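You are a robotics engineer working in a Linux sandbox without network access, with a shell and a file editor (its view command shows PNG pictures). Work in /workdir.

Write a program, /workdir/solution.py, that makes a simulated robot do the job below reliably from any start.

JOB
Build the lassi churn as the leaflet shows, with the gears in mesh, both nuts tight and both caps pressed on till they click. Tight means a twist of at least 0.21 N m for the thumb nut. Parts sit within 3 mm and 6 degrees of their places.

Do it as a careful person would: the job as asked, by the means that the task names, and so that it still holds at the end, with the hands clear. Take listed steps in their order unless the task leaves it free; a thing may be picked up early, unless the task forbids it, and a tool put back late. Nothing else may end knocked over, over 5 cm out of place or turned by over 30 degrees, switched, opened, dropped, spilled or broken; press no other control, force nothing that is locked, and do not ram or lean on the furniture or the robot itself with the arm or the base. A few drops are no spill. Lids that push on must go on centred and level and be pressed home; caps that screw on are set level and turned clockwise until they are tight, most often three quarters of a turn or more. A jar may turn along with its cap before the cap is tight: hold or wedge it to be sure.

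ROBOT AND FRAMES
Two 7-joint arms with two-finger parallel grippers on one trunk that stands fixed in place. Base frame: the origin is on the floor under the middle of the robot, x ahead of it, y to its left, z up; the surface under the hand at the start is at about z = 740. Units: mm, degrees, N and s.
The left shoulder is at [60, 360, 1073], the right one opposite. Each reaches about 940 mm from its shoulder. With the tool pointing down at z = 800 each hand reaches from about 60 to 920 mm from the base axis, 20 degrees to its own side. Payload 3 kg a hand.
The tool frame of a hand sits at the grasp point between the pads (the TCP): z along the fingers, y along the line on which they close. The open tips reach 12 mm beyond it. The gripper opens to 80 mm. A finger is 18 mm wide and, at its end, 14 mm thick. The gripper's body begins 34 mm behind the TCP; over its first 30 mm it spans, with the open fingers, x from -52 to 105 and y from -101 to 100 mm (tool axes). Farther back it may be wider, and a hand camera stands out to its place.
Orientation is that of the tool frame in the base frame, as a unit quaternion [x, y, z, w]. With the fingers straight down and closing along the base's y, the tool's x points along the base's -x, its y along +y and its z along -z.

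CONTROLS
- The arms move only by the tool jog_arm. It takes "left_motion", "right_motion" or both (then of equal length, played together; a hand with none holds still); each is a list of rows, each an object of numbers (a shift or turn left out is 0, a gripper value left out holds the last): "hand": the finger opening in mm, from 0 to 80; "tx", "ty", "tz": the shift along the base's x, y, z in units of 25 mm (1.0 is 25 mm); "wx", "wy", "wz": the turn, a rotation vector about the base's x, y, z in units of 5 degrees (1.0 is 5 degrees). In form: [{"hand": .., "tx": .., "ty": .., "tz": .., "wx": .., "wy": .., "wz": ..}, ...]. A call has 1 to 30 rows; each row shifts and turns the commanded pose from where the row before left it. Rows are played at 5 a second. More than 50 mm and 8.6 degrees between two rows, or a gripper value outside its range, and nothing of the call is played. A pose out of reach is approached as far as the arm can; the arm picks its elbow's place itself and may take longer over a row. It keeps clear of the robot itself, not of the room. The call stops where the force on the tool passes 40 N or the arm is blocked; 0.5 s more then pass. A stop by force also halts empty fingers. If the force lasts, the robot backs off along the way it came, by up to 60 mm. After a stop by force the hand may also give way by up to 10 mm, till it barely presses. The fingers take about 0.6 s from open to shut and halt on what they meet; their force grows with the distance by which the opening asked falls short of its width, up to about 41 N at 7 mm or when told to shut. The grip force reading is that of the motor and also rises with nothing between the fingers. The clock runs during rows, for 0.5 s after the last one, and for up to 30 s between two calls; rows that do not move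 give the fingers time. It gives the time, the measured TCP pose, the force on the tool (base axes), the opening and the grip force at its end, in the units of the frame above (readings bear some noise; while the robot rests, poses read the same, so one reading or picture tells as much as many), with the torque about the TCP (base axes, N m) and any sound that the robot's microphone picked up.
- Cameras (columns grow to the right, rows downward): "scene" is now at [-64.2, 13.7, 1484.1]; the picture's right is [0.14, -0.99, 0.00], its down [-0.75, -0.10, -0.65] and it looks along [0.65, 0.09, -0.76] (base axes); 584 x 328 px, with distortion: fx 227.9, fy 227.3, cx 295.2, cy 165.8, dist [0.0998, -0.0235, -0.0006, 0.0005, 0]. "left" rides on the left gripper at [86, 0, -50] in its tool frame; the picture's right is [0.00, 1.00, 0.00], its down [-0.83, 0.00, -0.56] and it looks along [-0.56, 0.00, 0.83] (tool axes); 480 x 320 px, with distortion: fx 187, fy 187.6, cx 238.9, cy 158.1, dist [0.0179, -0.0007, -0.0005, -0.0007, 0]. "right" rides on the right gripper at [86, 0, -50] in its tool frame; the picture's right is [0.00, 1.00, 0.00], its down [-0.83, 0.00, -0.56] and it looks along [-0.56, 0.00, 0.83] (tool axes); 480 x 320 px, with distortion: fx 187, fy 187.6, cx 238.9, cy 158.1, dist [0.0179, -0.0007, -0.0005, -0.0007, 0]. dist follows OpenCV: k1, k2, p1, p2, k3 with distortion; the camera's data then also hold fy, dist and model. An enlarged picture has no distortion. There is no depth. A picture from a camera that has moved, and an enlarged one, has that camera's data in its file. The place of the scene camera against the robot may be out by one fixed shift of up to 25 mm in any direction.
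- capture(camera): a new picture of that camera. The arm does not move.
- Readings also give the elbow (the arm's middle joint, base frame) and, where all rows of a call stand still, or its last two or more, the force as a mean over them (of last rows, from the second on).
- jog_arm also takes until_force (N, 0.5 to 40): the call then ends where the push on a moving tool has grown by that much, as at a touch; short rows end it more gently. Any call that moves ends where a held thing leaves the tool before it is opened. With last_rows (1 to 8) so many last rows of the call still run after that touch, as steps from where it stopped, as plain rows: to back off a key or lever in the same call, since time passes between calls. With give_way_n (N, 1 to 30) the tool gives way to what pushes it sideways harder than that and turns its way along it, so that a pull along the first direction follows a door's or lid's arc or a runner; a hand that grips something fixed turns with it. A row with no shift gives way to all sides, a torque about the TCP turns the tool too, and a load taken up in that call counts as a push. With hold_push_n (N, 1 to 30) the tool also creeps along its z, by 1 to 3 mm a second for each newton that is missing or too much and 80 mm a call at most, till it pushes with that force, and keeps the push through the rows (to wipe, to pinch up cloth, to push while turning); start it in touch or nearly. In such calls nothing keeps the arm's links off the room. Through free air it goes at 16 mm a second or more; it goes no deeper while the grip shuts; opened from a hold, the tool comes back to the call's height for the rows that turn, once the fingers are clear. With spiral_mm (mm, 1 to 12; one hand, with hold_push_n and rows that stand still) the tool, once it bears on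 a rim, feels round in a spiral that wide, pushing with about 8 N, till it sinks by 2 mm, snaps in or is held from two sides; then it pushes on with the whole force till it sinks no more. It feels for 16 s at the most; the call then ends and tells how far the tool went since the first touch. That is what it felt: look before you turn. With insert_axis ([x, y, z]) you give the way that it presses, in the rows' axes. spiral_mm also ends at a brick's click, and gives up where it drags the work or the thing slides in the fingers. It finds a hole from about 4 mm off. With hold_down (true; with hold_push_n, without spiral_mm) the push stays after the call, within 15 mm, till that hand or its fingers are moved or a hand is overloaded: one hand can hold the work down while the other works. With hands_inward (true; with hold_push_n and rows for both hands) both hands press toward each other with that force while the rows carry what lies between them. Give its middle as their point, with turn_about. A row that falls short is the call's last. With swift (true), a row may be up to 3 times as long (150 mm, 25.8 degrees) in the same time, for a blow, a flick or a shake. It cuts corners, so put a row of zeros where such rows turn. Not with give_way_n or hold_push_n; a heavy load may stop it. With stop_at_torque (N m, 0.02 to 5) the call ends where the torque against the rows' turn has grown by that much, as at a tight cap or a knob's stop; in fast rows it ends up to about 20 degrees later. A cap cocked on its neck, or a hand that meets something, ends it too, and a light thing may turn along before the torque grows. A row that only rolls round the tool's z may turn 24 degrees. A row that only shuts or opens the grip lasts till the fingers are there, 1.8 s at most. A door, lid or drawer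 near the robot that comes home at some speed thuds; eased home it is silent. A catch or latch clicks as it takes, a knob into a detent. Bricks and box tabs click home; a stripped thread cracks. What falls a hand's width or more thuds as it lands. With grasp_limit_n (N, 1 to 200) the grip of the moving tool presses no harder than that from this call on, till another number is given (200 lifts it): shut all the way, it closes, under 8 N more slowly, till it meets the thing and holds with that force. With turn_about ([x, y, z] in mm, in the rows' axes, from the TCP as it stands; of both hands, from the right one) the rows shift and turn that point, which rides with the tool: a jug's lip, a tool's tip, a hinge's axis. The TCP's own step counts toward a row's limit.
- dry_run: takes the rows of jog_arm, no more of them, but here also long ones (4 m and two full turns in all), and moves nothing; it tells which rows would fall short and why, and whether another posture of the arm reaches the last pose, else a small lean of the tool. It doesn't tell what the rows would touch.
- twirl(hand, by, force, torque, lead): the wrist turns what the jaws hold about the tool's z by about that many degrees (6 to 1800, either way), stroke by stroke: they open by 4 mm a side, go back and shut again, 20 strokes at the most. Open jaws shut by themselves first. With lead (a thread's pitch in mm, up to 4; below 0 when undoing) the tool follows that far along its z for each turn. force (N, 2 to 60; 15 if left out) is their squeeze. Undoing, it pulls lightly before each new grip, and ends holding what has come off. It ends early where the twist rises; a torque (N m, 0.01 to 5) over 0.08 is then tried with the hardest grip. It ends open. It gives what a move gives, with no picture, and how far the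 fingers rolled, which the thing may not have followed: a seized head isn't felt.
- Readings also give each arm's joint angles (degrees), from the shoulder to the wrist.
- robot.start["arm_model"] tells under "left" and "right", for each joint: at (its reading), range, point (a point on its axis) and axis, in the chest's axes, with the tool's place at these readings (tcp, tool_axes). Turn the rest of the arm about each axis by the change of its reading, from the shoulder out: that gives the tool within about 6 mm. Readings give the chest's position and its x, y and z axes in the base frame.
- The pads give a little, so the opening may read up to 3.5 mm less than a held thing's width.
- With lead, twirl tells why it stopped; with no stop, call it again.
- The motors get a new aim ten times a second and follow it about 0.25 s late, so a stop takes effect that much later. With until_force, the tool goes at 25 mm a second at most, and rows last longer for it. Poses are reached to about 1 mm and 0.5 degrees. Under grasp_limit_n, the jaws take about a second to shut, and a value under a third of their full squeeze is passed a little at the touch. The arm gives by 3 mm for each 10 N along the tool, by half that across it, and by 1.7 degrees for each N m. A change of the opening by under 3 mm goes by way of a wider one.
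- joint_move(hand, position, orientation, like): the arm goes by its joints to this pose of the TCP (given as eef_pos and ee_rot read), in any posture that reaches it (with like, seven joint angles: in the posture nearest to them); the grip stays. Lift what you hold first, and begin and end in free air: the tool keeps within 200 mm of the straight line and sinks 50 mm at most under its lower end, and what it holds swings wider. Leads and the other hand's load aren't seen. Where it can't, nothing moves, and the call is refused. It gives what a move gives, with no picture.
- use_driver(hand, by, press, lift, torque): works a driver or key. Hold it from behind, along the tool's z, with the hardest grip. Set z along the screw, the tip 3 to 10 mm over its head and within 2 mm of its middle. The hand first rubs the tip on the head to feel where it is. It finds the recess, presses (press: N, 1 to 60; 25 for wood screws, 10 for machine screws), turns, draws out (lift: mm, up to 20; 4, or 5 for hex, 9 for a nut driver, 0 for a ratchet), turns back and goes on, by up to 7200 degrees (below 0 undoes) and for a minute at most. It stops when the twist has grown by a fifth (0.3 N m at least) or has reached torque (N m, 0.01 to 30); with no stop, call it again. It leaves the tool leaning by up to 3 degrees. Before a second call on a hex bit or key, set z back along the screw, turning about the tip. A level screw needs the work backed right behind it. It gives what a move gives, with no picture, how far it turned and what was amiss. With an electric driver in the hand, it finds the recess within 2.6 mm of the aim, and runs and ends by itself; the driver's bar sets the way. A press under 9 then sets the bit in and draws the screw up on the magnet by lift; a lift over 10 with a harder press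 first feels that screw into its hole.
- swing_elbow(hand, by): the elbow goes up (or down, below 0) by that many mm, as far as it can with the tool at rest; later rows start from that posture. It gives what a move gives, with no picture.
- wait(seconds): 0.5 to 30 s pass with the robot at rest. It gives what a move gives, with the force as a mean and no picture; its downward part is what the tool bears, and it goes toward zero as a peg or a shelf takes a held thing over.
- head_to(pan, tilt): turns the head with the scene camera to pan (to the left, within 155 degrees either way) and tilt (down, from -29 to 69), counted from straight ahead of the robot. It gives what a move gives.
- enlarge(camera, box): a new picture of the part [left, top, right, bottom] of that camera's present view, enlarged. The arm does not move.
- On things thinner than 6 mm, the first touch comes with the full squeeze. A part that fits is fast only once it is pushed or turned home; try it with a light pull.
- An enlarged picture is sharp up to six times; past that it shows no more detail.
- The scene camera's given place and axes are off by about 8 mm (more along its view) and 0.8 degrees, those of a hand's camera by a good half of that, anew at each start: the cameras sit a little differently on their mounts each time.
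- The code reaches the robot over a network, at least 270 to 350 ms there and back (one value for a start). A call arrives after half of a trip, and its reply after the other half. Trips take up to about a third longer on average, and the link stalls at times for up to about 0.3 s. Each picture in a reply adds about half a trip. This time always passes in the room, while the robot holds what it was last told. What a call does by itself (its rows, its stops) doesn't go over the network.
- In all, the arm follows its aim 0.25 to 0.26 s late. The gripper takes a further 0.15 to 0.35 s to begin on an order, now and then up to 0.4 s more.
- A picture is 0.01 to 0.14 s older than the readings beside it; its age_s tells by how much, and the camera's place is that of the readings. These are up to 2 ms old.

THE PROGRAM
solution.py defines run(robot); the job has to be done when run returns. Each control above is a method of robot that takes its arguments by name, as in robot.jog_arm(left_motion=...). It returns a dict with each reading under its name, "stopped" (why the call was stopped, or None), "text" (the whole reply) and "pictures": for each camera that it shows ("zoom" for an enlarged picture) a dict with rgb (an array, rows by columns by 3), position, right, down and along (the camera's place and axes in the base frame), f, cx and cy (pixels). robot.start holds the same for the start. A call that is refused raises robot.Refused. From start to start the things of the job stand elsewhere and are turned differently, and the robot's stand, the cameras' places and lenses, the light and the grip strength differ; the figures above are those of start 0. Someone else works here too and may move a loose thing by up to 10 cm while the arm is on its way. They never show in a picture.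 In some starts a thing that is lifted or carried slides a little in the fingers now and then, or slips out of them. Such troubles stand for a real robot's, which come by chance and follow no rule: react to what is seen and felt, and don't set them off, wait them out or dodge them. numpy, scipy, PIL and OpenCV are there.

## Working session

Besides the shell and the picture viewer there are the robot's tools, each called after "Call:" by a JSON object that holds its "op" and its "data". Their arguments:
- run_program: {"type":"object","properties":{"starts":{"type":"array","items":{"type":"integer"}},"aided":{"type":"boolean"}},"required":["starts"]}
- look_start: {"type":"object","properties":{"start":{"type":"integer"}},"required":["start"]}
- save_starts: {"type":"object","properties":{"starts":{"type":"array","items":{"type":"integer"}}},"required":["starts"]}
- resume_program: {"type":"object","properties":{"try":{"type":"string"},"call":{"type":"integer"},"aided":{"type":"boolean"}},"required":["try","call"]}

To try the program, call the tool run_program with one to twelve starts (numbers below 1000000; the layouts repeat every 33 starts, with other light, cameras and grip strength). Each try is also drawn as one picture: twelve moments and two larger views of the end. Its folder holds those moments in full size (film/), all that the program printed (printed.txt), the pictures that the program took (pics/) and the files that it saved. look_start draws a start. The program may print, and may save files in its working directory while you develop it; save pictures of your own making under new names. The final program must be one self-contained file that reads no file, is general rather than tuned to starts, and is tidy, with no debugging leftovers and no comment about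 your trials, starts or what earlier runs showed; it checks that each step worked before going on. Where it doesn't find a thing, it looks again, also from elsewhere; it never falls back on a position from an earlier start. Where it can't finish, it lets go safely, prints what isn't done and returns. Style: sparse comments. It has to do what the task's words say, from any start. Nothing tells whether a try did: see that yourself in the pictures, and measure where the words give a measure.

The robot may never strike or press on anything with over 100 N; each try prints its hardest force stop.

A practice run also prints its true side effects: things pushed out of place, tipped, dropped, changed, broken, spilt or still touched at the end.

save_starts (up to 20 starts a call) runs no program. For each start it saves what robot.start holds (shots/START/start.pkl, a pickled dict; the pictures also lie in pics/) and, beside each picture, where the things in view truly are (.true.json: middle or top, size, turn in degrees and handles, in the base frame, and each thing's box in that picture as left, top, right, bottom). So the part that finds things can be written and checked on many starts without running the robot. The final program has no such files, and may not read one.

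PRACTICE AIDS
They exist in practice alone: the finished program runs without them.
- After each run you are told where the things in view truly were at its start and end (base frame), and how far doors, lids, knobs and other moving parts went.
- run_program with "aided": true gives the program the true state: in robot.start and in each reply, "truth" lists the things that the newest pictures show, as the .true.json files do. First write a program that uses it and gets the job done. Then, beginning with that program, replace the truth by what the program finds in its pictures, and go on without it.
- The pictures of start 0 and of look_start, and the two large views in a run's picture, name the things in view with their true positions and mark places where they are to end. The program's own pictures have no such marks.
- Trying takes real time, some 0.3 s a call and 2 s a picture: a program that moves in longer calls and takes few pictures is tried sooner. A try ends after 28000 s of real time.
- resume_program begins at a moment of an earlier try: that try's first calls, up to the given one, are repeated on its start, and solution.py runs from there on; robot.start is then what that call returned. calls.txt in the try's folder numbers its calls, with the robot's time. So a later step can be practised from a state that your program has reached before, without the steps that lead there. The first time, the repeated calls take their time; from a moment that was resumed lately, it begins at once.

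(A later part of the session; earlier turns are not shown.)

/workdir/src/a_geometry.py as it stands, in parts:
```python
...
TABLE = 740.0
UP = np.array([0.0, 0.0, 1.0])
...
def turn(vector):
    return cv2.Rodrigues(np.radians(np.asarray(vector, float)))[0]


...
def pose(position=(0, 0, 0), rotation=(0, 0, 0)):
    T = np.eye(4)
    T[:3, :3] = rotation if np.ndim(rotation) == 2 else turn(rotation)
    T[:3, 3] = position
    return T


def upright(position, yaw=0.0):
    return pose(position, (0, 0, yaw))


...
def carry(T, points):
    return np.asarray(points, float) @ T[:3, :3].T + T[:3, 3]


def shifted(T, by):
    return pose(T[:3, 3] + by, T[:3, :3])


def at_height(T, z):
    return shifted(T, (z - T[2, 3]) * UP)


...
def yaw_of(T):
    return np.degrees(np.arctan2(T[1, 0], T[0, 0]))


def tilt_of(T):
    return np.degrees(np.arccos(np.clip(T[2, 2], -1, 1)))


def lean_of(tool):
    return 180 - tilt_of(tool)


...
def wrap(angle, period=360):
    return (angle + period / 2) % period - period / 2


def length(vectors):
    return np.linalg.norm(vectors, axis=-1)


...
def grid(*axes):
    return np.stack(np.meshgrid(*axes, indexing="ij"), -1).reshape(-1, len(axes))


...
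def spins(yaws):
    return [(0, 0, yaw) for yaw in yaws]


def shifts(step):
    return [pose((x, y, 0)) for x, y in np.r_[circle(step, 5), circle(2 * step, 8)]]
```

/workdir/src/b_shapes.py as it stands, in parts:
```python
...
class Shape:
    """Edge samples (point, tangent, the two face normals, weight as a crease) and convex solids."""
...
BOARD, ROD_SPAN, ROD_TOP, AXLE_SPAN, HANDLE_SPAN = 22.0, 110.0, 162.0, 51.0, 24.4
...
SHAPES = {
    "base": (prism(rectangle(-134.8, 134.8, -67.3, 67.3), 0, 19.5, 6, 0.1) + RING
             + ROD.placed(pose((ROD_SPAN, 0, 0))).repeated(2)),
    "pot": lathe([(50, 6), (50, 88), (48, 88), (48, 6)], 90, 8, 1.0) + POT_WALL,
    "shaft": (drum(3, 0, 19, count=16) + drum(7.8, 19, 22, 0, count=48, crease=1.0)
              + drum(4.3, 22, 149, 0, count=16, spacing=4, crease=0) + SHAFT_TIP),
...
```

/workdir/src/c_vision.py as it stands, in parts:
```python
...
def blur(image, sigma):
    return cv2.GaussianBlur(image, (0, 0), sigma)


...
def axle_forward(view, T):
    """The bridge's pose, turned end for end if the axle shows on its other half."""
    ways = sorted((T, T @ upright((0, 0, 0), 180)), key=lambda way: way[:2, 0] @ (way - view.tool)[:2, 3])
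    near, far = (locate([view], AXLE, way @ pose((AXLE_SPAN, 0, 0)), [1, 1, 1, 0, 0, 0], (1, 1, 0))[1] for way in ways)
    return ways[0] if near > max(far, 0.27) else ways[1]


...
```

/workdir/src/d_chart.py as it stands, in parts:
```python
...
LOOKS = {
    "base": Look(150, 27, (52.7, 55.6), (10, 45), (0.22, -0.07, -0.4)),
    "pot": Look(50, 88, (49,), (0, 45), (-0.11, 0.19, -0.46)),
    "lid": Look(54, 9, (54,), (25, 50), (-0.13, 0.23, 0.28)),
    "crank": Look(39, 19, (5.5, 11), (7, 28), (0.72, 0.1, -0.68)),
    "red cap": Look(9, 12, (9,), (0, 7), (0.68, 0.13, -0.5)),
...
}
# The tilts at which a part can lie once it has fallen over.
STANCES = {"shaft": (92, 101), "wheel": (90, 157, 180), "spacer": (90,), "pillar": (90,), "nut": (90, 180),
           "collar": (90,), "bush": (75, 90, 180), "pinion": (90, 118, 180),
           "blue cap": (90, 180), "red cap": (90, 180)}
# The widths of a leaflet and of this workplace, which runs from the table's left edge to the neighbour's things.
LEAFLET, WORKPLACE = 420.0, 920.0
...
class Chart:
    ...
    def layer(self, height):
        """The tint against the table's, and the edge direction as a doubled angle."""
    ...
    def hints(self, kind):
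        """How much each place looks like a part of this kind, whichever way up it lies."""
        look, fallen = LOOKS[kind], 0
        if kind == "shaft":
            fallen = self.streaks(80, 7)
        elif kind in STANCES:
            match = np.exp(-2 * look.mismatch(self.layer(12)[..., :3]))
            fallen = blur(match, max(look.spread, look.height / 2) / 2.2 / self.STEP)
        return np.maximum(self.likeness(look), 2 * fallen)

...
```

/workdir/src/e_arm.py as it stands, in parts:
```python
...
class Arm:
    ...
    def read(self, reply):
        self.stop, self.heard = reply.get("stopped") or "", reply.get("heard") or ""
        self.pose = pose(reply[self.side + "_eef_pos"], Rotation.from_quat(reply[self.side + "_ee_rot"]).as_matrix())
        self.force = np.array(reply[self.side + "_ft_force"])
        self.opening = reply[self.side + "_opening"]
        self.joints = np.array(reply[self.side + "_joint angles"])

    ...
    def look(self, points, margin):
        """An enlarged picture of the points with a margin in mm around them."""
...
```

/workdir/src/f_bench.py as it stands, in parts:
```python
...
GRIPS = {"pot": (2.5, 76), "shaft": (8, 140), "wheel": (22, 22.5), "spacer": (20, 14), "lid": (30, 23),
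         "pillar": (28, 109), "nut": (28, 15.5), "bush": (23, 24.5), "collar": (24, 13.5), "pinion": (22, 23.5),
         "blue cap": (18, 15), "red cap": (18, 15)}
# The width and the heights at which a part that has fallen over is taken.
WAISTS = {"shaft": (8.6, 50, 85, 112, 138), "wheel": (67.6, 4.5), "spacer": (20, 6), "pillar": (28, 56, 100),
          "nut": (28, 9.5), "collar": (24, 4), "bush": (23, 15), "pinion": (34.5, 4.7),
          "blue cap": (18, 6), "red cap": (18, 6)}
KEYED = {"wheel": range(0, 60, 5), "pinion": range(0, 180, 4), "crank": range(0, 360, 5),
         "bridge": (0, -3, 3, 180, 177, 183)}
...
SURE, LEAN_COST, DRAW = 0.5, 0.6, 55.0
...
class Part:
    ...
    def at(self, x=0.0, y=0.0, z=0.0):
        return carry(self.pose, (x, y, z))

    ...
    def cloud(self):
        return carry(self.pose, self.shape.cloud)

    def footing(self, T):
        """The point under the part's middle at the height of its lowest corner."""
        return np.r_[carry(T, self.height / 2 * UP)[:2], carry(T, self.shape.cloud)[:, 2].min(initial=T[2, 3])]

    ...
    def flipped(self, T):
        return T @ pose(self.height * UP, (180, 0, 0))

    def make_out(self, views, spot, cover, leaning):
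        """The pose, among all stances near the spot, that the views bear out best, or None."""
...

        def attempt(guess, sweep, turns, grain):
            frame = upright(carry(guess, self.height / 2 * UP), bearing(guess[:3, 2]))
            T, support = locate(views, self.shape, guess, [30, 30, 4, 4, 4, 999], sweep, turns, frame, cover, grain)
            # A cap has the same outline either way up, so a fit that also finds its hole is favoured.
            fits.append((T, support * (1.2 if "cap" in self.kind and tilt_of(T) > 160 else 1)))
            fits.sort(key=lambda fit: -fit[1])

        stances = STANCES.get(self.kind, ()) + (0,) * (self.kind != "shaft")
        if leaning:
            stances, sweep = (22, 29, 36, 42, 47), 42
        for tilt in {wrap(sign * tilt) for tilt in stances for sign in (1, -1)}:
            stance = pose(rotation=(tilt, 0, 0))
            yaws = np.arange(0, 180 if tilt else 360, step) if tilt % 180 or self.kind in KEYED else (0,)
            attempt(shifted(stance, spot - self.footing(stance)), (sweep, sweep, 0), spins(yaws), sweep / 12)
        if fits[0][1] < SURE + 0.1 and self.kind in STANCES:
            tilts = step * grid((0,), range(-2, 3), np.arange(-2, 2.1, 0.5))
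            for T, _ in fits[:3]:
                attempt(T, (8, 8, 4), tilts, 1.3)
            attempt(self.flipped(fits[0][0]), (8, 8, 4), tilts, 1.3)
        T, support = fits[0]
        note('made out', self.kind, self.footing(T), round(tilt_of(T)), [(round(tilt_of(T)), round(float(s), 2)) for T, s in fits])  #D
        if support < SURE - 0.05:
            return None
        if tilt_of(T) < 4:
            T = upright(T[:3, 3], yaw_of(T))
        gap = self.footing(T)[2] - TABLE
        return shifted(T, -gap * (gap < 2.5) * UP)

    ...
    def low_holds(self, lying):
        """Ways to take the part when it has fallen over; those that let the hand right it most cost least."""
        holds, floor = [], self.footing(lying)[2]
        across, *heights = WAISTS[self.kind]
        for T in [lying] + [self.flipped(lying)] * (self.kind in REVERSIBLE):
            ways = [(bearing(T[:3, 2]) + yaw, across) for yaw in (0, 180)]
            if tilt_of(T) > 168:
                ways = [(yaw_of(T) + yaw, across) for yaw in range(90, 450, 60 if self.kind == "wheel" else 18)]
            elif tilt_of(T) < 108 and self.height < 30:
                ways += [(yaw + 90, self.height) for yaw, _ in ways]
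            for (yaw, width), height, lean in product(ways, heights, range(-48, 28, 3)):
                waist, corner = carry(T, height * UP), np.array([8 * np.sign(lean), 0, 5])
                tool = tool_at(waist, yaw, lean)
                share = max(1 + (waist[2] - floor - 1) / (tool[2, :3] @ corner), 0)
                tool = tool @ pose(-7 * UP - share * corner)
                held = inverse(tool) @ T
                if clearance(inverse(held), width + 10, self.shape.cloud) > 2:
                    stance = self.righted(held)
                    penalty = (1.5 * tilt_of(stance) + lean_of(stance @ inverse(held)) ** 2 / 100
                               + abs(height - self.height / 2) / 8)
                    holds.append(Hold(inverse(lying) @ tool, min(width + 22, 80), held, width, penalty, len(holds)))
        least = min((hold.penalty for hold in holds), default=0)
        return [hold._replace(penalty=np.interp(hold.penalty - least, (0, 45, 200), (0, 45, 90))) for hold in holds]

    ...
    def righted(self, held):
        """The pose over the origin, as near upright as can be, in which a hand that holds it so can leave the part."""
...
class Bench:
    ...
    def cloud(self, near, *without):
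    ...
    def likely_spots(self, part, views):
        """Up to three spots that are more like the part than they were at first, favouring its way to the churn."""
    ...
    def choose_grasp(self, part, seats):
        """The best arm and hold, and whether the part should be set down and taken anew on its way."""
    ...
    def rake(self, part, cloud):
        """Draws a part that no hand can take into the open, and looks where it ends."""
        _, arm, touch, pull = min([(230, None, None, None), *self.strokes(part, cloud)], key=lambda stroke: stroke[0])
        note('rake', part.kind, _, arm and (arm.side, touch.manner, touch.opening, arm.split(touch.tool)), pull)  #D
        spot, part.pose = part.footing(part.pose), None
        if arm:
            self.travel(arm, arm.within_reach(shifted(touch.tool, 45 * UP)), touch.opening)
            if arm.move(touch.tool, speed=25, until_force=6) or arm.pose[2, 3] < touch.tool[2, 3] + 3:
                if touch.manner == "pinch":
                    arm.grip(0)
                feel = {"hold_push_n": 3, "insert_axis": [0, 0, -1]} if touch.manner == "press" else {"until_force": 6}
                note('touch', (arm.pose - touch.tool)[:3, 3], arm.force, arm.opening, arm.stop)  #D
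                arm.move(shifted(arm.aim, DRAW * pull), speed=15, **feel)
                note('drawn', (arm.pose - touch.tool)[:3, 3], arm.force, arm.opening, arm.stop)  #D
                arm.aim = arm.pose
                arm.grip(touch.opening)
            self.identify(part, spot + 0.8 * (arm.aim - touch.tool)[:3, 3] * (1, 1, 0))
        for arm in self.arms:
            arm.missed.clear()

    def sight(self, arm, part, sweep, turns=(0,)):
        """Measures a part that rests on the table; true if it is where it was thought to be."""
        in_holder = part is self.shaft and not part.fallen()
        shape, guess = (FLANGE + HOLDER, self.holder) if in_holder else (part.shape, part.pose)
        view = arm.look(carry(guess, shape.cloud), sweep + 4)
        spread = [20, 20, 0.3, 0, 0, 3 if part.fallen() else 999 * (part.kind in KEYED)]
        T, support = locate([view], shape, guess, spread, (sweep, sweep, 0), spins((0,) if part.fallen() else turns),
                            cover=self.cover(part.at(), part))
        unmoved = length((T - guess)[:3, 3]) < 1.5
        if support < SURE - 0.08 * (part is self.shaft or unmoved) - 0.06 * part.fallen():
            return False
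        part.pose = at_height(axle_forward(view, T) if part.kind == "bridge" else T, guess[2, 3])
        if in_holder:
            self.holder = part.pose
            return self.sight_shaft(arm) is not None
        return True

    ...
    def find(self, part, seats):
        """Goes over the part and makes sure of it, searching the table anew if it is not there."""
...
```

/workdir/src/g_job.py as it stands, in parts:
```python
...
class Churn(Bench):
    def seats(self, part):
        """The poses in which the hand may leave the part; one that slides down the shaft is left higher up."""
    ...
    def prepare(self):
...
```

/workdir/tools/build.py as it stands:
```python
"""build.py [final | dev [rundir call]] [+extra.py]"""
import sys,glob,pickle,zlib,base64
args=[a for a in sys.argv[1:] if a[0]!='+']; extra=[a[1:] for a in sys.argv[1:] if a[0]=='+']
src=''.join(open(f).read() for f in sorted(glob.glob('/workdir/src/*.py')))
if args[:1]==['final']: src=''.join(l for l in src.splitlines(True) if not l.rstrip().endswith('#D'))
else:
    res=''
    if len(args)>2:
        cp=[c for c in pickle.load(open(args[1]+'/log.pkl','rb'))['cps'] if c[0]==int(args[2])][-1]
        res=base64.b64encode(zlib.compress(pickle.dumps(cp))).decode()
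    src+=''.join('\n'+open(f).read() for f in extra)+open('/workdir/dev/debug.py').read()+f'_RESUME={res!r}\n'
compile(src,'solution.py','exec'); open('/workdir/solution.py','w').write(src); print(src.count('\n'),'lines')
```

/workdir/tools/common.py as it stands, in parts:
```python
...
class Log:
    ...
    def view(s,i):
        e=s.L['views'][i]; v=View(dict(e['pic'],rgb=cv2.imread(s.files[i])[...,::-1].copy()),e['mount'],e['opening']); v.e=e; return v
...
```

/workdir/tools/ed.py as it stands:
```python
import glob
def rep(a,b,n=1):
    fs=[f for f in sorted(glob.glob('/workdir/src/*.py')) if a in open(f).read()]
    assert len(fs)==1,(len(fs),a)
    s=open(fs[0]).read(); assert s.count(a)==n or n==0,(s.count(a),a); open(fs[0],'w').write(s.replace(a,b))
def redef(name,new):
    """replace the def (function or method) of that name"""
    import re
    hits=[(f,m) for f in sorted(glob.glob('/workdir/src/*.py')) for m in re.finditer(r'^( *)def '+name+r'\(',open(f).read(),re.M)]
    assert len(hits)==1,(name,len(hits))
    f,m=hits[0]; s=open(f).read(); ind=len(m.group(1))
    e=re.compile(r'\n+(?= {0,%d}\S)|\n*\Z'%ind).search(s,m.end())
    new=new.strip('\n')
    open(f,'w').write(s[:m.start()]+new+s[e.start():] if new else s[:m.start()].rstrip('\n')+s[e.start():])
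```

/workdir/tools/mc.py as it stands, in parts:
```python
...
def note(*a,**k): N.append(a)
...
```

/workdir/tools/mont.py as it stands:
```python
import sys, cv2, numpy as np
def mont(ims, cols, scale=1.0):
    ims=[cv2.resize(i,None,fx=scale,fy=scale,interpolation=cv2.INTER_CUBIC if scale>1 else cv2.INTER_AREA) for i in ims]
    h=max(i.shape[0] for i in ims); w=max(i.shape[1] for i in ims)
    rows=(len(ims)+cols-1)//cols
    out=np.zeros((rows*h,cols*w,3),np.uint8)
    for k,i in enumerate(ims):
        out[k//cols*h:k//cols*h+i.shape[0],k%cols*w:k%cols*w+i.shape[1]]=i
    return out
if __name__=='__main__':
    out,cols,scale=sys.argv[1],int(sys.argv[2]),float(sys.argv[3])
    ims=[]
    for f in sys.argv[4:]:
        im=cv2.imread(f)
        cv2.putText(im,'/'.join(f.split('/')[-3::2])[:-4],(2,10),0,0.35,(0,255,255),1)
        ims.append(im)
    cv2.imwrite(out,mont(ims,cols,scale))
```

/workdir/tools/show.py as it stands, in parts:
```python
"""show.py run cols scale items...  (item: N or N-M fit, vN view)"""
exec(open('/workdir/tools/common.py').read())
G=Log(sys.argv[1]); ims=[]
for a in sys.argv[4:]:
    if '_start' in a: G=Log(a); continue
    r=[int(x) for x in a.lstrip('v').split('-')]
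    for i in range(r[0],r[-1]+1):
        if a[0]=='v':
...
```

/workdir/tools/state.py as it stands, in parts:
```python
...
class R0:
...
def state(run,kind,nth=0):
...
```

```bash
cd /workdir && cat > dev/drag_test.py <<'E'
_touches = Part.touches
def _build(self):
    self.prepare()
    Part.hooks = lambda s, pull: []
    for kind, lean, share in (("collar", 52, 0.6), ("spacer", 39, 0), ("nut", 26, 0), ("blue cap", 39, 0), ("bush", 39, 0), ("pinion", 52, 0), ("wheel", 52, 0), ("pot", 52, 0)):
        part = self.part(kind)
        Part.touches = lambda s: [t for t in _touches(s) if abs(lean_of(t.tool) - lean) < 2 and t.opening == 80 and abs(t.penalty - 40 * share) < 1]
        try:
            self.find(part, self.seats(part))
            self.rake(part, self.cloud(part.at(), part))
        except Trouble as t: note('TROUBLE', t)
Churn.build = _build
E
python3 tools/build.py dev +dev/drag_test.py
```

```text
1959 lines
```

Call:
{"op": "run_program", "data": {"starts": [8]}}

```text
start 8: the program ran to its end; ended at 403 s after 157 calls; force stops 0; side effects: none; picture: runs/028_start8/film.png
truly, at the start (base frame, mm): churn base middle [600.0, -14.0, 821.0], turned -89.0 degrees; churn pot middle [872.0, 326.0, 784.0], turned 18.0 degrees; churn shaft middle [824.0, 187.0, 824.0], turned -83.0 degrees; paddle wheel middle [412.0, 230.0, 749.0], turned -34.0 degrees; paddle wheel middle [699.0, 228.0, 749.0], turned 105.0 degrees; paddle spacer middle [620.0, 368.0, 746.0], turned -154.0 degrees; pot lid middle [568.0, 208.0, 751.0], turned -90.0 degrees; pillar middle [685.0, -310.0, 796.0], turned -144.0 degrees; pillar middle [786.0, -268.0, 796.0], turned -166.0 degrees; bridge middle [785.0, -25.0, 765.0], turned -90.0 degrees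; shaft bush middle [730.0, -95.0, 749.0], turned -147.0 degrees; axle collar middle [603.0, -237.0, 744.0], turned -56.0 degrees; small gear middle [434.0, -123.0, 750.0], turned -37.0 degrees; crank gear middle [912.0, -376.0, 767.0], turned 39.0 degrees; thumb nut middle [424.0, -397.0, 747.0], turned 64.0 degrees; thumb nut middle [464.0, -2.0, 747.0], turned -163.0 degrees
truly, at the end (base frame, mm): churn base middle [600.0, -14.0, 821.0], turned -89.0 degrees; churn pot middle [845.0, 332.0, 784.0], turned 21.0 degrees; churn shaft middle [824.0, 187.0, 824.0], turned -83.0 degrees; paddle wheel middle [461.0, 230.0, 749.0], turned -34.0 degrees; paddle wheel middle [699.0, 228.0, 749.0], turned 105.0 degrees; paddle spacer middle [659.0, 336.0, 746.0], turned -155.0 degrees; pot lid middle [568.0, 208.0, 751.0], turned -90.0 degrees; pillar middle [685.0, -310.0, 796.0], turned -144.0 degrees; pillar middle [786.0, -268.0, 796.0], turned -166.0 degrees; bridge middle [785.0, -25.0, 765.0], turned -90.0 degrees; shaft bush middle [720.0, -151.0, 749.0], turned -147.0 degrees; axle collar middle [603.0, -237.0, 744.0], turned -56.0 degrees; small gear middle [438.0, -85.0, 750.0], turned -38.0 degrees; crank gear middle [912.0, -376.0, 767.0], turned 39.0 degrees; thumb nut middle [424.0, -397.0, 747.0], turned 64.0 degrees; thumb nut middle [386.0, 42.0, 747.0], turned -161.0 degrees
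The churn is built.
```

```bash
cd /workdir && grep -E "rake|touch|drawn|made out|TROUBLE|Error|sight |stop" runs/028_start8/notes.txt | sed 's/  */ /g; s/, (.*//; s/array//' | cut -c1-190
```

```text
[44 91s] fit10 sight collar [ 602.9 -237.1 740. ] 0.0 tilt 0.0 d [-0.1 0.4 -0. ] 0.9
[44 91s] rake collar 70.74906667264791 ('right', 'press', np.int64(80), ([ 604. , -294.5, 761.2, 9. , -51.2, 190. ])) [-1. 0. 0.]
[46 103s] touch [1.1 1.1 1.1] [-0.3 -0.5 -0.5] 79.8 
[47 104s] stop: short [-54.3 -0.9 -1.4] F [ 1.2 -0.2 -0.8] [ -84.4 98.6 62.7 133.2 -164.1 46.1 -110.7]
[47 104s] drawn [-0.7 0.9 1.4] [ 1.2 -0.2 -0.8] 79.8 
[57 129s] made out collar [ 603. -237.3 740. ] 1 [(1, 0.89)
[60 138s] fit14 sight spacer [620.5 368.1 740. ] 0.0 tilt 0.0 d [ 1. 1.1 -0. ] 0.86
[60 138s] rake spacer 23.446724238454333 ('left', 'press', np.int64(80), ([577. , 341.6, 766.1, 33.8, 19.5, -60. ])) [ 0.8 -0.6 0. ]
[62 148s] touch [0.8 0.1 0.4] [0.2 0.3 3.4] 79.6 
[63 153s] drawn [ 42.2 -35.8 0.6] [-0.7 0.2 0.4] 79.6 
[70 164s] made out spacer [659.5 335.8 739.7] 0 [(0, 0.84)
[72 170s] fit18 sight nut [464.3 -1.5 740. ] 0.0 tilt 0.0 d [ 0.8 0.5 -0. ] 0.87
[72 170s] rake nut 15.600063772275792 ('left', 'press', np.int64(80), ([413.4, 0.5, 769. , 26. , -0. , -90. ])) [-0.5 0.9 0. ]
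[76 181s] touch [ 0.9 -0.1 0.8] [ 0.2 -0.2 -0.6] 79.6 
[77 185s] drawn [-25.8 45.7 -14.1] [-1.2 -2.4 4.3] 79.5 
[84 197s] made out nut [436.2 28. 742.3] 69 [(69, 0.16)
[87 215s] fit27 sight blue cap [ 820.7 -194.7 740. ] 0.0 tilt 0.0 d [ 1.7 0.8 -0. ] 0.96
[87 215s] rake blue cap 35.21844257565665 ('right', 'press', np.int64(80), ([ 770.7, -193.2, 768.1, -39. , 0. , 90. ])) [-0.9 0.3 0. ]
[89 223s] touch [1. 1.5 0.6] [-2.5 0.2 3.1] 80.0 
[90 228s] drawn [-50.1 20. 0.6] [ 1. -0.4 4. ] 79.6 
[97 242s] made out blue cap [ 769.9 -176.2 739.9] 1 [(1, 0.94)
[99 247s] fit32 sight bush [729.5 -96. 740. ] 0.0 tilt 0.0 d [0.5 0.5 0. ] 0.8
[99 247s] rake bush 52.00050974418424 ('right', 'press', np.int64(80), ([777.9, -79.7, 773.2, 36.6, 13.3, -70. ])) [-0.2 -1. 0. ]
[101 256s] touch [0.3 1.5 0.7] [-0.1 0.8 2.2] 79.6 
[102 260s] drawn [ -9.3 -53.7 0.7] [-0.8 0.7 3.7] 79.6 
[109 272s] made out bush [ 719.1 -151.8 740.3] 1 [(1, 0.76)
[111 277s] fit39 sight pinion [ 433.3 -123.7 740. ] 142.9 tilt 0.0 d [-0.2 -0.2 -0. ] 0.8
[111 277s] rake pinion 31.200324445907686 ('left', 'press', np.int64(80), ([ 382.2, -119.4, 773.2, 51.2, -9. , -100. ])) [0.2 1. 0. ]
[116 295s] touch [-0.5 -0.9 1.2] [-0.3 0.6 3.6] 79.6 
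[117 300s] drawn [ 9.1 54.7 1.7] [-0.3 0.4 2.8] 79.6 
[126 318s] made out pinion [439.1 -84.7 739.8] 0 [(0, 0.74)
[128 325s] fit46 sight wheel [412.3 229.5 740. ] 25.6 tilt 0.0 d [ 1.3 0.5 -0. ] 0.86
[128 325s] rake wheel 31.345158658506914 ('left', 'press', np.int64(80), ([361.3, 225.1, 771.3, 52. , -0. , -90. ])) [1. 0. 0.]
[130 333s] touch [-1. 0.8 1.1] [-1.3 0.7 3.4] 79.5 
[131 337s] drawn [54.4 0.9 0.9] [-1.2 0. 3.5] 79.5 
[140 353s] made out wheel [462.2 229.9 739.7] 0 [(0, 0.91)
[142 365s] fit53 sight pot [872.5 326.2 740.1] 0.0 tilt 0.0 d [2.5 1.2 0.1] 0.83
[142 365s] rake pot 31.200029096404936 ('left', 'press', np.int64(80), ([830.6, 296.9, 841.7, -39.8, -33.4, -50. ])) [-1. 0. 0.]
[144 373s] touch [-0.2 1.2 -1.7] [0. 0.7 0.9] 79.6 
[145 377s] stop: short [ 0.7 -1.1 18.7] F [ 1. -1.2 2.2] [-45.8 64.1 54.6 105.7 19.4 4.4 -92.2]
[145 377s] drawn [-55.7 1.1 -18.7] [ 1. -1.2 2.2] 79.6 
[156 398s] made out pot [845.8 332. 739.7] 0 [(0, 0.89)]
```

```bash
cd /workdir && sed -i 's/min(\[(230, None/min([(270, None/' src/f_bench.py && python3 tools/build.py dev
```

```text
1946 lines
```

Call:
{"op": "run_program", "data": {"starts": [113,115,117]}}

```text
start 113: the program ran to its end; ended at 1310 s after 437 calls; force stops 0; side effects: none; picture: runs/029_start113/film.png
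truly, at the start (base frame, mm): churn base middle [584.0, 169.0, 821.0], turned -82.0 degrees; churn pot middle [748.0, 491.0, 784.0], turned -32.0 degrees; churn shaft middle [754.0, 377.0, 824.0], turned -91.0 degrees; paddle wheel middle [351.0, 573.0, 749.0], turned -160.0 degrees; paddle wheel middle [512.0, 533.0, 749.0], turned -69.0 degrees; paddle spacer middle [628.0, 591.0, 746.0], turned -11.0 degrees; pot lid middle [574.0, 410.0, 751.0], turned -99.0 degrees; pillar middle [741.0, -102.0, 796.0], turned -7.0 degrees; pillar middle [650.0, -239.0, 796.0], turned -22.0 degrees; bridge middle [714.0, 157.0, 765.0], turned -94.0 degrees; shaft bush middle [790.0, 76.0, 749.0], turned 159.0 degrees; axle collar middle [446.0, 207.0, 744.0], turned 78.0 degrees; small gear middle [436.0, -97.0, 750.0], turned 12.0 degrees; crank gear middle [853.0, -201.0, 767.0], turned -111.0 degrees; thumb nut middle [589.0, -83.0, 747.0], turned -65.0 degrees; thumb nut middle [751.0, -14.0, 747.0], turned -176.0 degrees
truly, at the end (base frame, mm): churn base middle [581.0, 168.0, 821.0], turned -86.0 degrees; churn pot middle [582.0, 168.0, 806.0], turned -68.0 degrees; churn shaft middle [582.0, 169.0, 845.0], turned -120.0 degrees; paddle wheel middle [582.0, 169.0, 797.0], turned -120.0 degrees; paddle spacer middle [581.0, 169.0, 812.0], turned -168.0 degrees; pot lid middle [582.0, 169.0, 855.0], turned -124.0 degrees; pillar middle [589.0, 59.0, 818.0], turned 3.0 degrees; pillar middle [573.0, 278.0, 818.0], turned -36.0 degrees; bridge middle [581.0, 168.0, 899.0], turned -86.0 degrees; shaft bush middle [582.0, 169.0, 886.0], turned 98.0 degrees; axle collar middle [585.0, 117.0, 892.0], turned 28.0 degrees; small gear middle [582.0, 170.0, 906.0], turned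 1.0 degrees; crank gear middle [585.0, 117.0, 923.0], turned -91.0 degrees; thumb nut middle [589.0, 58.0, 895.0], turned -79.0 degrees; thumb nut middle [572.0, 278.0, 895.0], turned 146.0 degrees; shaft cap middle [582.0, 169.0, 924.0], turned -59.0 degrees
The churn is built.

start 115: the program ran to its end; ended at 1780 s after 608 calls; force stops 0; side effects: none; picture: runs/029_start115/film.png
truly, at the start (base frame, mm): churn base middle [561.0, -9.0, 821.0], turned -89.0 degrees; churn pot middle [819.0, 342.0, 784.0], turned -89.0 degrees; churn shaft middle [683.0, 213.0, 824.0], turned -87.0 degrees; paddle wheel middle [333.0, 287.0, 749.0], turned 175.0 degrees; paddle wheel middle [688.0, 345.0, 749.0], turned -37.0 degrees; paddle spacer middle [699.0, -37.0, 746.0], turned 149.0 degrees; pot lid middle [560.0, 240.0, 751.0], turned -102.0 degrees; pillar middle [538.0, -228.0, 796.0], turned -30.0 degrees; pillar middle [621.0, -359.0, 796.0], turned 48.0 degrees; bridge middle [771.0, 45.0, 765.0], turned -82.0 degrees; shaft bush middle [704.0, -310.0, 749.0], turned 71.0 degrees; axle collar middle [886.0, -285.0, 744.0], turned -167.0 degrees; small gear middle [489.0, -335.0, 750.0], turned 82.0 degrees; crank gear middle [400.0, 92.0, 767.0], turned -26.0 degrees; thumb nut middle [726.0, -237.0, 747.0], turned 165.0 degrees; thumb nut middle [547.0, -365.0, 747.0], turned -3.0 degrees
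truly, at the end (base frame, mm): churn base middle [559.0, -11.0, 821.0], turned -93.0 degrees; churn pot middle [559.0, -11.0, 806.0], turned -140.0 degrees; churn shaft middle [559.0, -11.0, 845.0], turned -116.0 degrees; paddle wheel middle [559.0, -10.0, 797.0], turned -56.0 degrees; paddle spacer middle [559.0, -10.0, 812.0], turned 33.0 degrees; pot lid middle [559.0, -11.0, 855.0], turned -121.0 degrees; pillar middle [564.0, 99.0, 818.0], turned -27.0 degrees; pillar middle [554.0, -121.0, 818.0], turned 62.0 degrees; bridge middle [559.0, -11.0, 899.0], turned -93.0 degrees; shaft bush middle [560.0, -10.0, 886.0], turned 97.0 degrees; axle collar middle [557.0, -62.0, 892.0], turned -129.0 degrees; small gear middle [560.0, -10.0, 906.0], turned 126.0 degrees; crank gear middle [557.0, -62.0, 923.0], turned -94.0 degrees; thumb nut middle [564.0, 99.0, 895.0], turned 169.0 degrees; thumb nut middle [554.0, -121.0, 895.0], turned -12.0 degrees; shaft cap middle [559.0, -11.0, 924.0], turned 24.0 degrees
Trying again because the pot is no longer where it was.
Trying again because the nut slipped out of the fingers.
Trying again because the crank slipped out of the fingers.
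The churn is built.

start 117: the program ran to its end; ended at 1153 s after 441 calls; force stops 1, the hardest at 40 N; side effects: none; picture: runs/029_start117/film.png
truly, at the start (base frame, mm): churn base middle [533.0, 21.0, 821.0], turned 177.0 degrees; churn pot middle [773.0, 233.0, 784.0], turned -104.0 degrees; churn shaft middle [876.0, 174.0, 824.0], turned -96.0 degrees; paddle wheel middle [834.0, 396.0, 749.0], turned -173.0 degrees; paddle wheel middle [696.0, 363.0, 749.0], turned 124.0 degrees; paddle spacer middle [755.0, 57.0, 746.0], turned -90.0 degrees; pot lid middle [530.0, 258.0, 751.0], turned -113.0 degrees; pillar middle [675.0, -134.0, 796.0], turned -76.0 degrees; pillar middle [764.0, -96.0, 796.0], turned 63.0 degrees; bridge middle [684.0, 132.0, 765.0], turned -179.0 degrees; shaft bush middle [613.0, -92.0, 749.0], turned -119.0 degrees; axle collar middle [638.0, -188.0, 744.0], turned -119.0 degrees; small gear middle [704.0, -254.0, 750.0], turned -66.0 degrees; crank gear middle [892.0, -258.0, 767.0], turned -29.0 degrees; thumb nut middle [782.0, -305.0, 747.0], turned 149.0 degrees; thumb nut middle [510.0, -224.0, 747.0], turned -77.0 degrees
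truly, at the end (base frame, mm): churn base middle [532.0, 21.0, 821.0], turned 177.0 degrees; churn pot middle [532.0, 22.0, 806.0], turned -108.0 degrees; churn shaft middle [532.0, 21.0, 845.0], turned -148.0 degrees; paddle wheel middle [532.0, 22.0, 827.0], turned 151.0 degrees; paddle wheel middle [532.0, 22.0, 797.0], turned 92.0 degrees; paddle spacer middle [532.0, 21.0, 812.0], turned -140.0 degrees; pot lid middle [532.0, 22.0, 855.0], turned -127.0 degrees; pillar middle [422.0, 26.0, 818.0], turned -32.0 degrees; pillar middle [642.0, 16.0, 818.0], turned 46.0 degrees; bridge middle [531.0, 20.0, 899.0], turned 177.0 degrees; shaft bush middle [531.0, 21.0, 886.0], turned 166.0 degrees; axle collar middle [480.0, 22.0, 892.0], turned -168.0 degrees; small gear middle [531.0, 20.0, 906.0], turned -87.0 degrees; crank gear middle [736.0, -188.0, 775.0], turned -52.0 degrees; thumb nut middle [642.0, 16.0, 895.0], turned 134.0 degrees; thumb nut middle [422.0, 26.0, 895.0], turned -19.0 degrees
Trying again because the pillar slipped out of the fingers.
Trying again because the crank slipped out of the fingers.
Stopped because the crank is not to be found. Not done: crank, blue cap, red cap
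```

```bash
cd /workdir && grep -B7 -A3 "stop:" runs/029_start117/notes.txt | grep -B7 -A3 -i "passed 40\|40 N" | sed 's/  */ /g' | cut -c1-210; grep -E "crank" runs/029_start117/notes.txt | grep -v attempt | sed 's/  */ /g' | cut -c1-130 | tail -18; n=$(grep -m1 "attempt" <(awk '/crank slipped/{f=1} f' runs/029_start117/notes.txt) | sed 's/.*fit\([0-9]*\).*/\1/'); OMP_NUM_THREADS=1 python3 tools/show.py 029_start117 3 0.6 $n
```

```text
[343 978s] fit114 sight_mark axle [480.3 22.1 924. ] 0.0 tilt 0.0 d [-1.3 -0.9 0. ] 0.71
[344 978s] fit115 inspect collar [541.2 38.3 952.4] -50.7 tilt 0.4 d [-0.1 0. 0. ] 0.86
[344 978s] held collar [ 0.1 0. -0. ] [ 0. 0.1 -0. ] 0.86 22.9
[346 982s] fit116 inspect collar [480.1 21. 936.2] -50.7 tilt 0.1 d [-0.1 -0. 0.1] 0.87
[346 982s] held collar [ 0.1 -0. -0.1] [ 0. -0. 0.] 0.87 22.9
[347 985s] lowered collar 179 [-0.3 0.6 -3.2] [0. 0.8 0.6] False
[348 990s] lowered collar 148 [-0.1 0.6 0.4] [-0.1 0.5 0.6] True
[349 991s] stop: stopped in row 1 (right hand): the force on the tool passed its limit at 40 N (the readings are from after the stop); the commanded pose is now the measured one short [-0.1 0.3 0.2] F [ 1. -0.3
[351 992s] fit117 confirm collar [479.9 21.4 888.9] -50.5 tilt 0.3 d [-0.4 -0.7 0.9] 0.79
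[351 992s] === checkpoint ['bush']
[351 992s] grasp bush right [612. -92. 764.5 0. 0. 100. ] 23 45 (0, 0, 0, 0) 1.4
. [24 30s] survey crank [ 891. -258.5 740. ] 0
. [39 73s] survey crank [ 891. -258.5 740. ] 0
[391 1067s] === checkpoint ['crank']
[391 1067s] grasp crank right [ 891. -258.5 765.9 0. -18. 0. ] 22 44 (1, 18, 0, 0) 33.6
[393 1073s] fit133 sight crank [ 892.1 -258.1 739.9] -29.4 tilt 0.0 d [ 1.1 0.4 -0.1] 0.77
[393 1073s] grasp crank right [ 892.1 -258.1 765.9 -2.9 -17.8 -9.4] 22 44 (1, 18, 0, 20) 39.3
[395 1078s] fit134 sight crank [ 892.8 -258.4 740. ] -29.4 tilt 0.0 d [ 0.8 -0.3 0. ] 0.71
[397 1084s] gripped crank 21.1 [-0.4 -1.3 0.2]
[398 1084s] fit135 inspect crank [ 892.1 -259.2 740.7] -29.2 tilt 0.8 d [-1. 0.2 0.9] 0.66
[398 1084s] held crank [ 0.4 0. -1.1] [ 0. 0.6 -0.2] 0.66 21.1
[400 1091s] TROUBLE the crank slipped out of the fingers
[441 1153s] TROUBLE the crank is not to be foundTraceback (most recent call last):
  File "/workdir/tools/show.py", line 13, in <module>
    cv2.imwrite('/workdir/view/a.png',mont(ims,int(sys.argv[2]),float(sys.argv[3])))
                                      ~~~~^^^^^^^^^^^^^^^^^^^^^^^^^^^^^^^^^^^^^^^^^
  File "/workdir/tools/mont.py", line 4, in mont
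    h=max(i.shape[0] for i in ims); w=max(i.shape[1] for i in ims)
ValueError: max() iterable argument is empty
```

View /workdir/view/a.png

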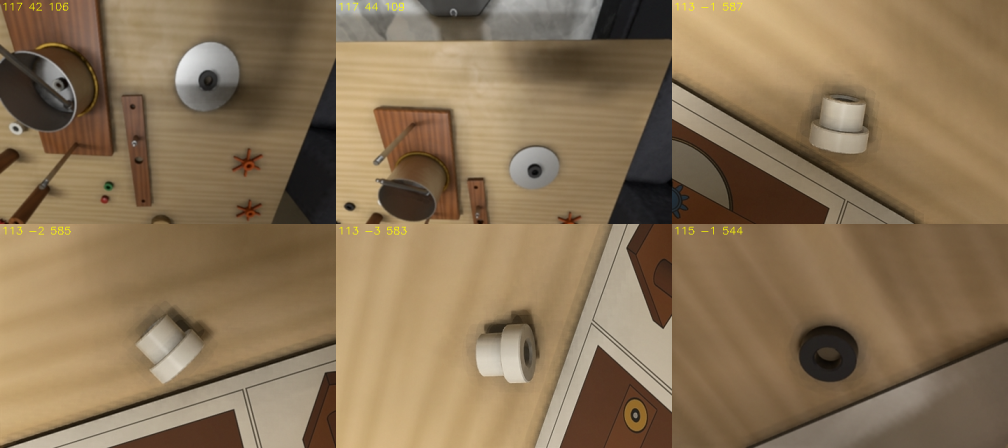

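```bash
cd /workdir && grep -E "grasp collar|held collar|gripped collar" runs/029_start117/notes.txt | sed 's/  */ /g' | cut -c1-120; python3 - <<'E'
import pickle,numpy as np
from scipy.spatial.transform import Rotation as R
L=pickle.load(open('/workdir/runs/029_start117/log.pkl','rb'))
for c,n,kw,r in L['replies']:
    if 347<=c<=350: print(c,r['right_eef_pos'],R.from_quat(r['right_ee_rot']).as_matrix()[:,1].round(2),r['right_ft_force'],r['right_opening'],r['right_wrist_torque'],r['clock'])
print([(i,v['side'],v['aim'][:2,3].round()) for i,v in enumerate(L['views']) if 400<v['call']<422 and v['side']=='right'])
E
n=$(python3 -c "
import pickle
L=pickle.load(open('/workdir/runs/029_start117/log.pkl','rb'))
print(' '.join('v%d'%i for i,v in enumerate(L['views']) if 400<v['call']<422 and v['side']=='right' and v['aim'][0,3]>700))"); OMP_NUM_THREADS=1 python3 tools/show.py 029_start117 3 0.7 $n 117
```

```text
[333 960s] grasp collar right [ 636. -189.5 753.5 0. 0. 60. ] 24 46 (0, 0, 0, 0) 1.8
[335 964s] grasp collar right [ 638. -188.4 753.5 0. 0. 60. ] 24 46 (0, 0, 0, 0) 1.8
[339 972s] gripped collar 22.9 [-0.4 0. -0.1]
[340 972s] held collar [-0.3 0. -1.3] [-0.1 0. 0. ] 0.81 22.9
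[344 978s] held collar [ 0.1 0. -0. ] [ 0. 0.1 -0. ] 0.86 22.9
[346 982s] held collar [ 0.1 -0. -0.1] [ 0. -0. 0.] 0.87 22.9
347 [479.9, 22.6, 928.0] [-0.16  0.99 -0.  ] [0.0, 0.8, 0.6] 22.9 [0.0, 0.0, -0.01] 985.4
348 [480.1, 22.6, 900.5] [-0.16  0.99 -0.  ] [-0.1, 0.5, 0.6] 22.9 [0.0, 0.05, 0.01] 989.5
349 [480.3, 21.7, 900.3] [-0.16  0.99 -0.  ] [1.0, -0.3, 0.1] 27.9 [-0.03, 0.0, -0.02] 990.8
350 [479.8, 22.5, 945.3] [-0.16  0.99 -0.  ] [-0.5, -1.2, 0.5] 27.9 [0.0, 0.0, 0.02] 992.5
[(157, 'right', array([370., -70.])), (159, 'right', array([550., -70.])), (161, 'right', array([730., -70.])), (163, 'right', array([ 730., -320.])), (165, 'right', array([ 550., -320.])), (167, 'right', array([ 370., -320.]))]
```

View /workdir/view/a.png

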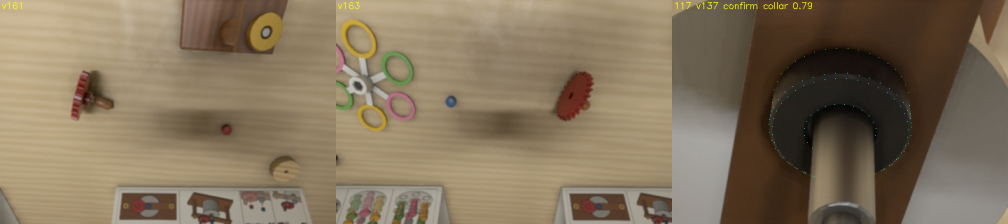

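```bash
cd /workdir && ls dev; cat > /tmp/t2.py <<'E'
exec(open('/workdir/tools/common.py').read())
from scipy.optimize import brentq
c=SHAPES['crank'].edges[:,:3]
for phi in (0,15,30,45,165,180):
    f=lambda t:(lambda z:z[c[:,2]<10].min()-z[c[:,2]>25].min())((c@(turn((t,0,0))@turn((0,0,phi-90))).T)[:,2])
    print(phi,round(brentq(f,91,170),1),end='; ')
c=SHAPES['bridge'].edges[:,:3]; print(brentq(lambda t:(lambda z:z[c[:,2]<14.5].min()-z[c[:,2]>25].min())((c@turn((t,0,0)).T)[:,2]),91,170))
E
python3 /tmp/t2.py; cat > /tmp/e.py <<'E'
exec(open('/workdir/tools/ed.py').read())
rep('''# The tilts at which a part can lie once it has fallen over.
STANCES = {"shaft": (92, 101), "wheel": (90, 157, 180), "spacer": (90,), "pillar": (90,), "nut": (90, 180),
           "collar": (90,), "bush": (75, 90, 180), "pinion": (90, 118, 180),
           "blue cap": (90, 180), "red cap": (90, 180)}
''','''# How a part can lie once it has fallen over.
STANCES = {"pot": tilts(90), "shaft": tilts(92, 101), "wheel": tilts(90, 157, 180), "spacer": tilts(90),
           "pillar": tilts(90), "bridge": tilts(90, 114, -90, -114), "nut": tilts(90, 180), "collar": tilts(90),
           "bush": tilts(75, 90, 180), "pinion": tilts(90, 118, 180),
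           "blue cap": tilts(90, 180), "red cap": tilts(90, 180),
           "crank": [tilts(120 - 23 * np.cos(np.radians(spin)))[0] @ upright((0, 0, 0), spin - 90)
                     for spin in (-45, -30, -15, 0, 15, 30, 45, 165, 180, 195)]}
''')
rep('''def shifts(step):
''','''def tilts(*angles):
    return [pose(rotation=(angle, 0, 0)) for angle in angles]


def shifts(step):
''')
rep('''        stances = STANCES.get(self.kind, ()) + (0,) * (self.kind != "shaft")
        if leaning:
            stances, sweep = (22, 29, 36, 42, 47), 42
        for tilt in {wrap(sign * tilt) for tilt in stances for sign in (1, -1)}:
            stance = pose(rotation=(tilt, 0, 0))
            yaws = np.arange(0, 180 if tilt else 360, step) if tilt % 180 or self.kind in KEYED else (0,)
            attempt(shifted(stance, spot - self.footing(stance)), (sweep, sweep, 0), spins(yaws), sweep / 12)
        if fits[0][1] < SURE + 0.1 and self.kind in STANCES:
            tilts = step * grid((0,), range(-2, 3), np.arange(-2, 2.1, 0.5))
            for T, _ in fits[:3]:
                attempt(T, (8, 8, 4), tilts, 1.3)
            attempt(self.flipped(fits[0][0]), (8, 8, 4), tilts, 1.3)
''','''        stances = tilts(0) * (self.kind != "shaft") + STANCES.get(self.kind, [])
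        if leaning:
            stances, sweep = tilts(22, 29, 36, 42, 47), 42
        for stance, first in product(stances, (0, 180)):
            yaws = first + np.arange(0, 180, step if 1 < tilt_of(stance) < 179 or self.kind in KEYED else 180)
            attempt(shifted(stance, spot - self.footing(stance)), (sweep, sweep, 0), spins(yaws), sweep / 12)
        if fits[0][1] < SURE + 0.1:
            nudges = step * grid((0,), range(-2, 3), np.arange(-2, 2.1, 0.5))
            for T, _ in fits[:3]:
                attempt(T, (8, 8, 4), nudges, 1.3)
            attempt(self.flipped(fits[0][0]), (8, 8, 4), nudges, 1.3)
''')
rep('''# The width and the heights at which a part that has fallen over is taken.
WAISTS = {"shaft": (8.6, 50, 85, 112, 138), "wheel": (67.6, 4.5), "spacer": (20, 6), "pillar": (28, 56, 100),
          "nut": (28, 9.5), "collar": (24, 4), "bush": (23, 15), "pinion": (34.5, 4.7),
          "blue cap": (18, 6), "red cap": (18, 6)}
''','''# The width, the offset from the axis and the heights at which a part that has fallen over is taken.
WAISTS = {"pot": (2.5, 49, 80, 84), "shaft": (8.6, 0, 50, 85, 112, 138), "wheel": (67.6, 0, 4.5), "spacer": (20, 0, 6),
          "pillar": (28, 0, 56, 100), "bridge": (10, AXLE_SPAN, 30), "nut": (28, 0, 9.5), "collar": (24, 0, 4),
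          "bush": (23, 0, 15), "pinion": (34.5, 0, 4.7), "crank": (17.8, HANDLE_SPAN, 39),
          "blue cap": (18, 0, 6), "red cap": (18, 0, 6)}
''')
rep("across, *heights = WAISTS[self.kind]","across, offset, *heights = WAISTS[self.kind]")
rep("waist, corner = carry(T, height * UP), np.array","waist, corner = carry(T, (offset, 0, height)), np.array")
rep('"collar": (24, 13.5)','"collar": (24, 14.2)')
rep('''        elif kind in STANCES:
            match''','''        elif look.spread > 35:
            fallen = blur(length(self.layer(14)[..., 3:]), 10 + look.spread / 10)
        else:
            match''')
rep('''        look, fallen = LOOKS[kind], 0
''','''        look = LOOKS[kind]
''')
rep('''at_height(axle_forward(view, T) if part.kind == "bridge" else T, guess[2, 3])''','''at_height(axle_forward(view, T) if part.kind == "bridge" and not part.fallen() else T, guess[2, 3])''')
E
python3 /tmp/e.py; cat > /tmp/t2.py <<'E'
exec(open('/workdir/tools/state.py').read())
def note(*a,**k): print(*[str(x)[:150] for x in a])
G=Log('029_start117'); b,p=state('029_start117','crank'); V=G.L['views']
first=[i for i,v in enumerate(V) if abs(v['aim'][2,3]-1080)<3]
b.first_views=[G.view(i) for i in first[:12]]
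for v in b.first_views: v.camera=v.tool@b.arms[v.e['side']=='right'].mount
p.pose=None; vs=[G.view(i) for i in range(156,168)]
spots=list(b.likely_spots(p,vs))
t=time.time(); p.pose=p.make_out([G.view(161),G.view(163)],spots[0],Shape(),False); print(time.time()-t)
a,h,r=b.choose_grasp(p,b.seats(p)); print(tilt_of(p.righted(h.held)))
for kind,S in (('crank',STANCES['crank'][0]),('crank',STANCES['crank'][8]),('bridge',STANCES['bridge'][0]),('bridge',STANCES['bridge'][1]),('pot',STANCES['pot'][0])):
    b,p=state('029_start117',kind)
    for q in b.parts:
        if not q.fitted: q.pose=None
    for yaw in (0,90,180,270):
        T=upright((0,0,0),yaw)@S; p.pose=shifted(T,(600,-250,TABLE)-p.footing(T)); note=lambda *a,**k:0; Churn.rake=lambda *a:0
        try: a,h,r=b.choose_grasp(p,[upright(b.base.at(p.offset,z=p.level),yaw_of(b.base.pose))]); print(kind,round(tilt_of(S)),yaw,round(lean_of(p.pose@h.tool)),'->',round(tilt_of(p.righted(h.held))),end='; ')
        except Trouble: print(kind,'none',len(p.low_holds(p.pose)),end='; ')
E
OMP_NUM_THREADS=1 python3 /tmp/t2.py
```

```text
debug.py
drag_test.py
e1.py
e2.py
e3.py
e4.py
e5.py
e6.py
e7.py
e8.py
e9.py
lib0.py
0 96.9; 15 98.1; 30 101.5; 45 106.7; 165 141.6; 180 142.0; 113.31770838675517
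candidate crank [ 721.5 -198.5] 0.38
candidate crank [ 900.  -261.5] 0.31
candidate crank [ 751.5 -191. ] 0.28
made out crank [ 735.9 -188.6  738.8] 99 [(99, 0.49), (99, 0.49), (99, 0.42), (99, 0.42), (99, 0.42), (99, 0.42), (100, 0.4), (102, 0.37), (101, 0.36), (99, 0.35), (103, 0.23), (143, 0.23), (
29.535362482070923
grasp crank right [ 746.4 -180.3  756.5  -27.5   11.9   66.6] 17.8 39.8 6 STAGE 55.7
27.64413862580439
crank 104 0 45 -> 16; crank 104 90 48 -> 13; crank 104 180 45 -> 16; crank 104 270 48 -> 13; crank 143 0 48 -> 43; crank 143 90 48 -> 43; crank 143 180 45 -> 46; crank 143 270 48 -> 43; bridge 90 0 48 -> 5; bridge 90 90 48 -> 5; bridge 90 180 48 -> 5; bridge 90 270 48 -> 5; bridge 114 0 45 -> 31; bridge 114 90 45 -> 31; bridge 114 180 45 -> 31; bridge 114 270 45 -> 31; pot 90 0 48 -> 0; pot 90 90 45 -> 0; pot 90 180 48 -> 0; pot 90 270 48 -> 0; 
```

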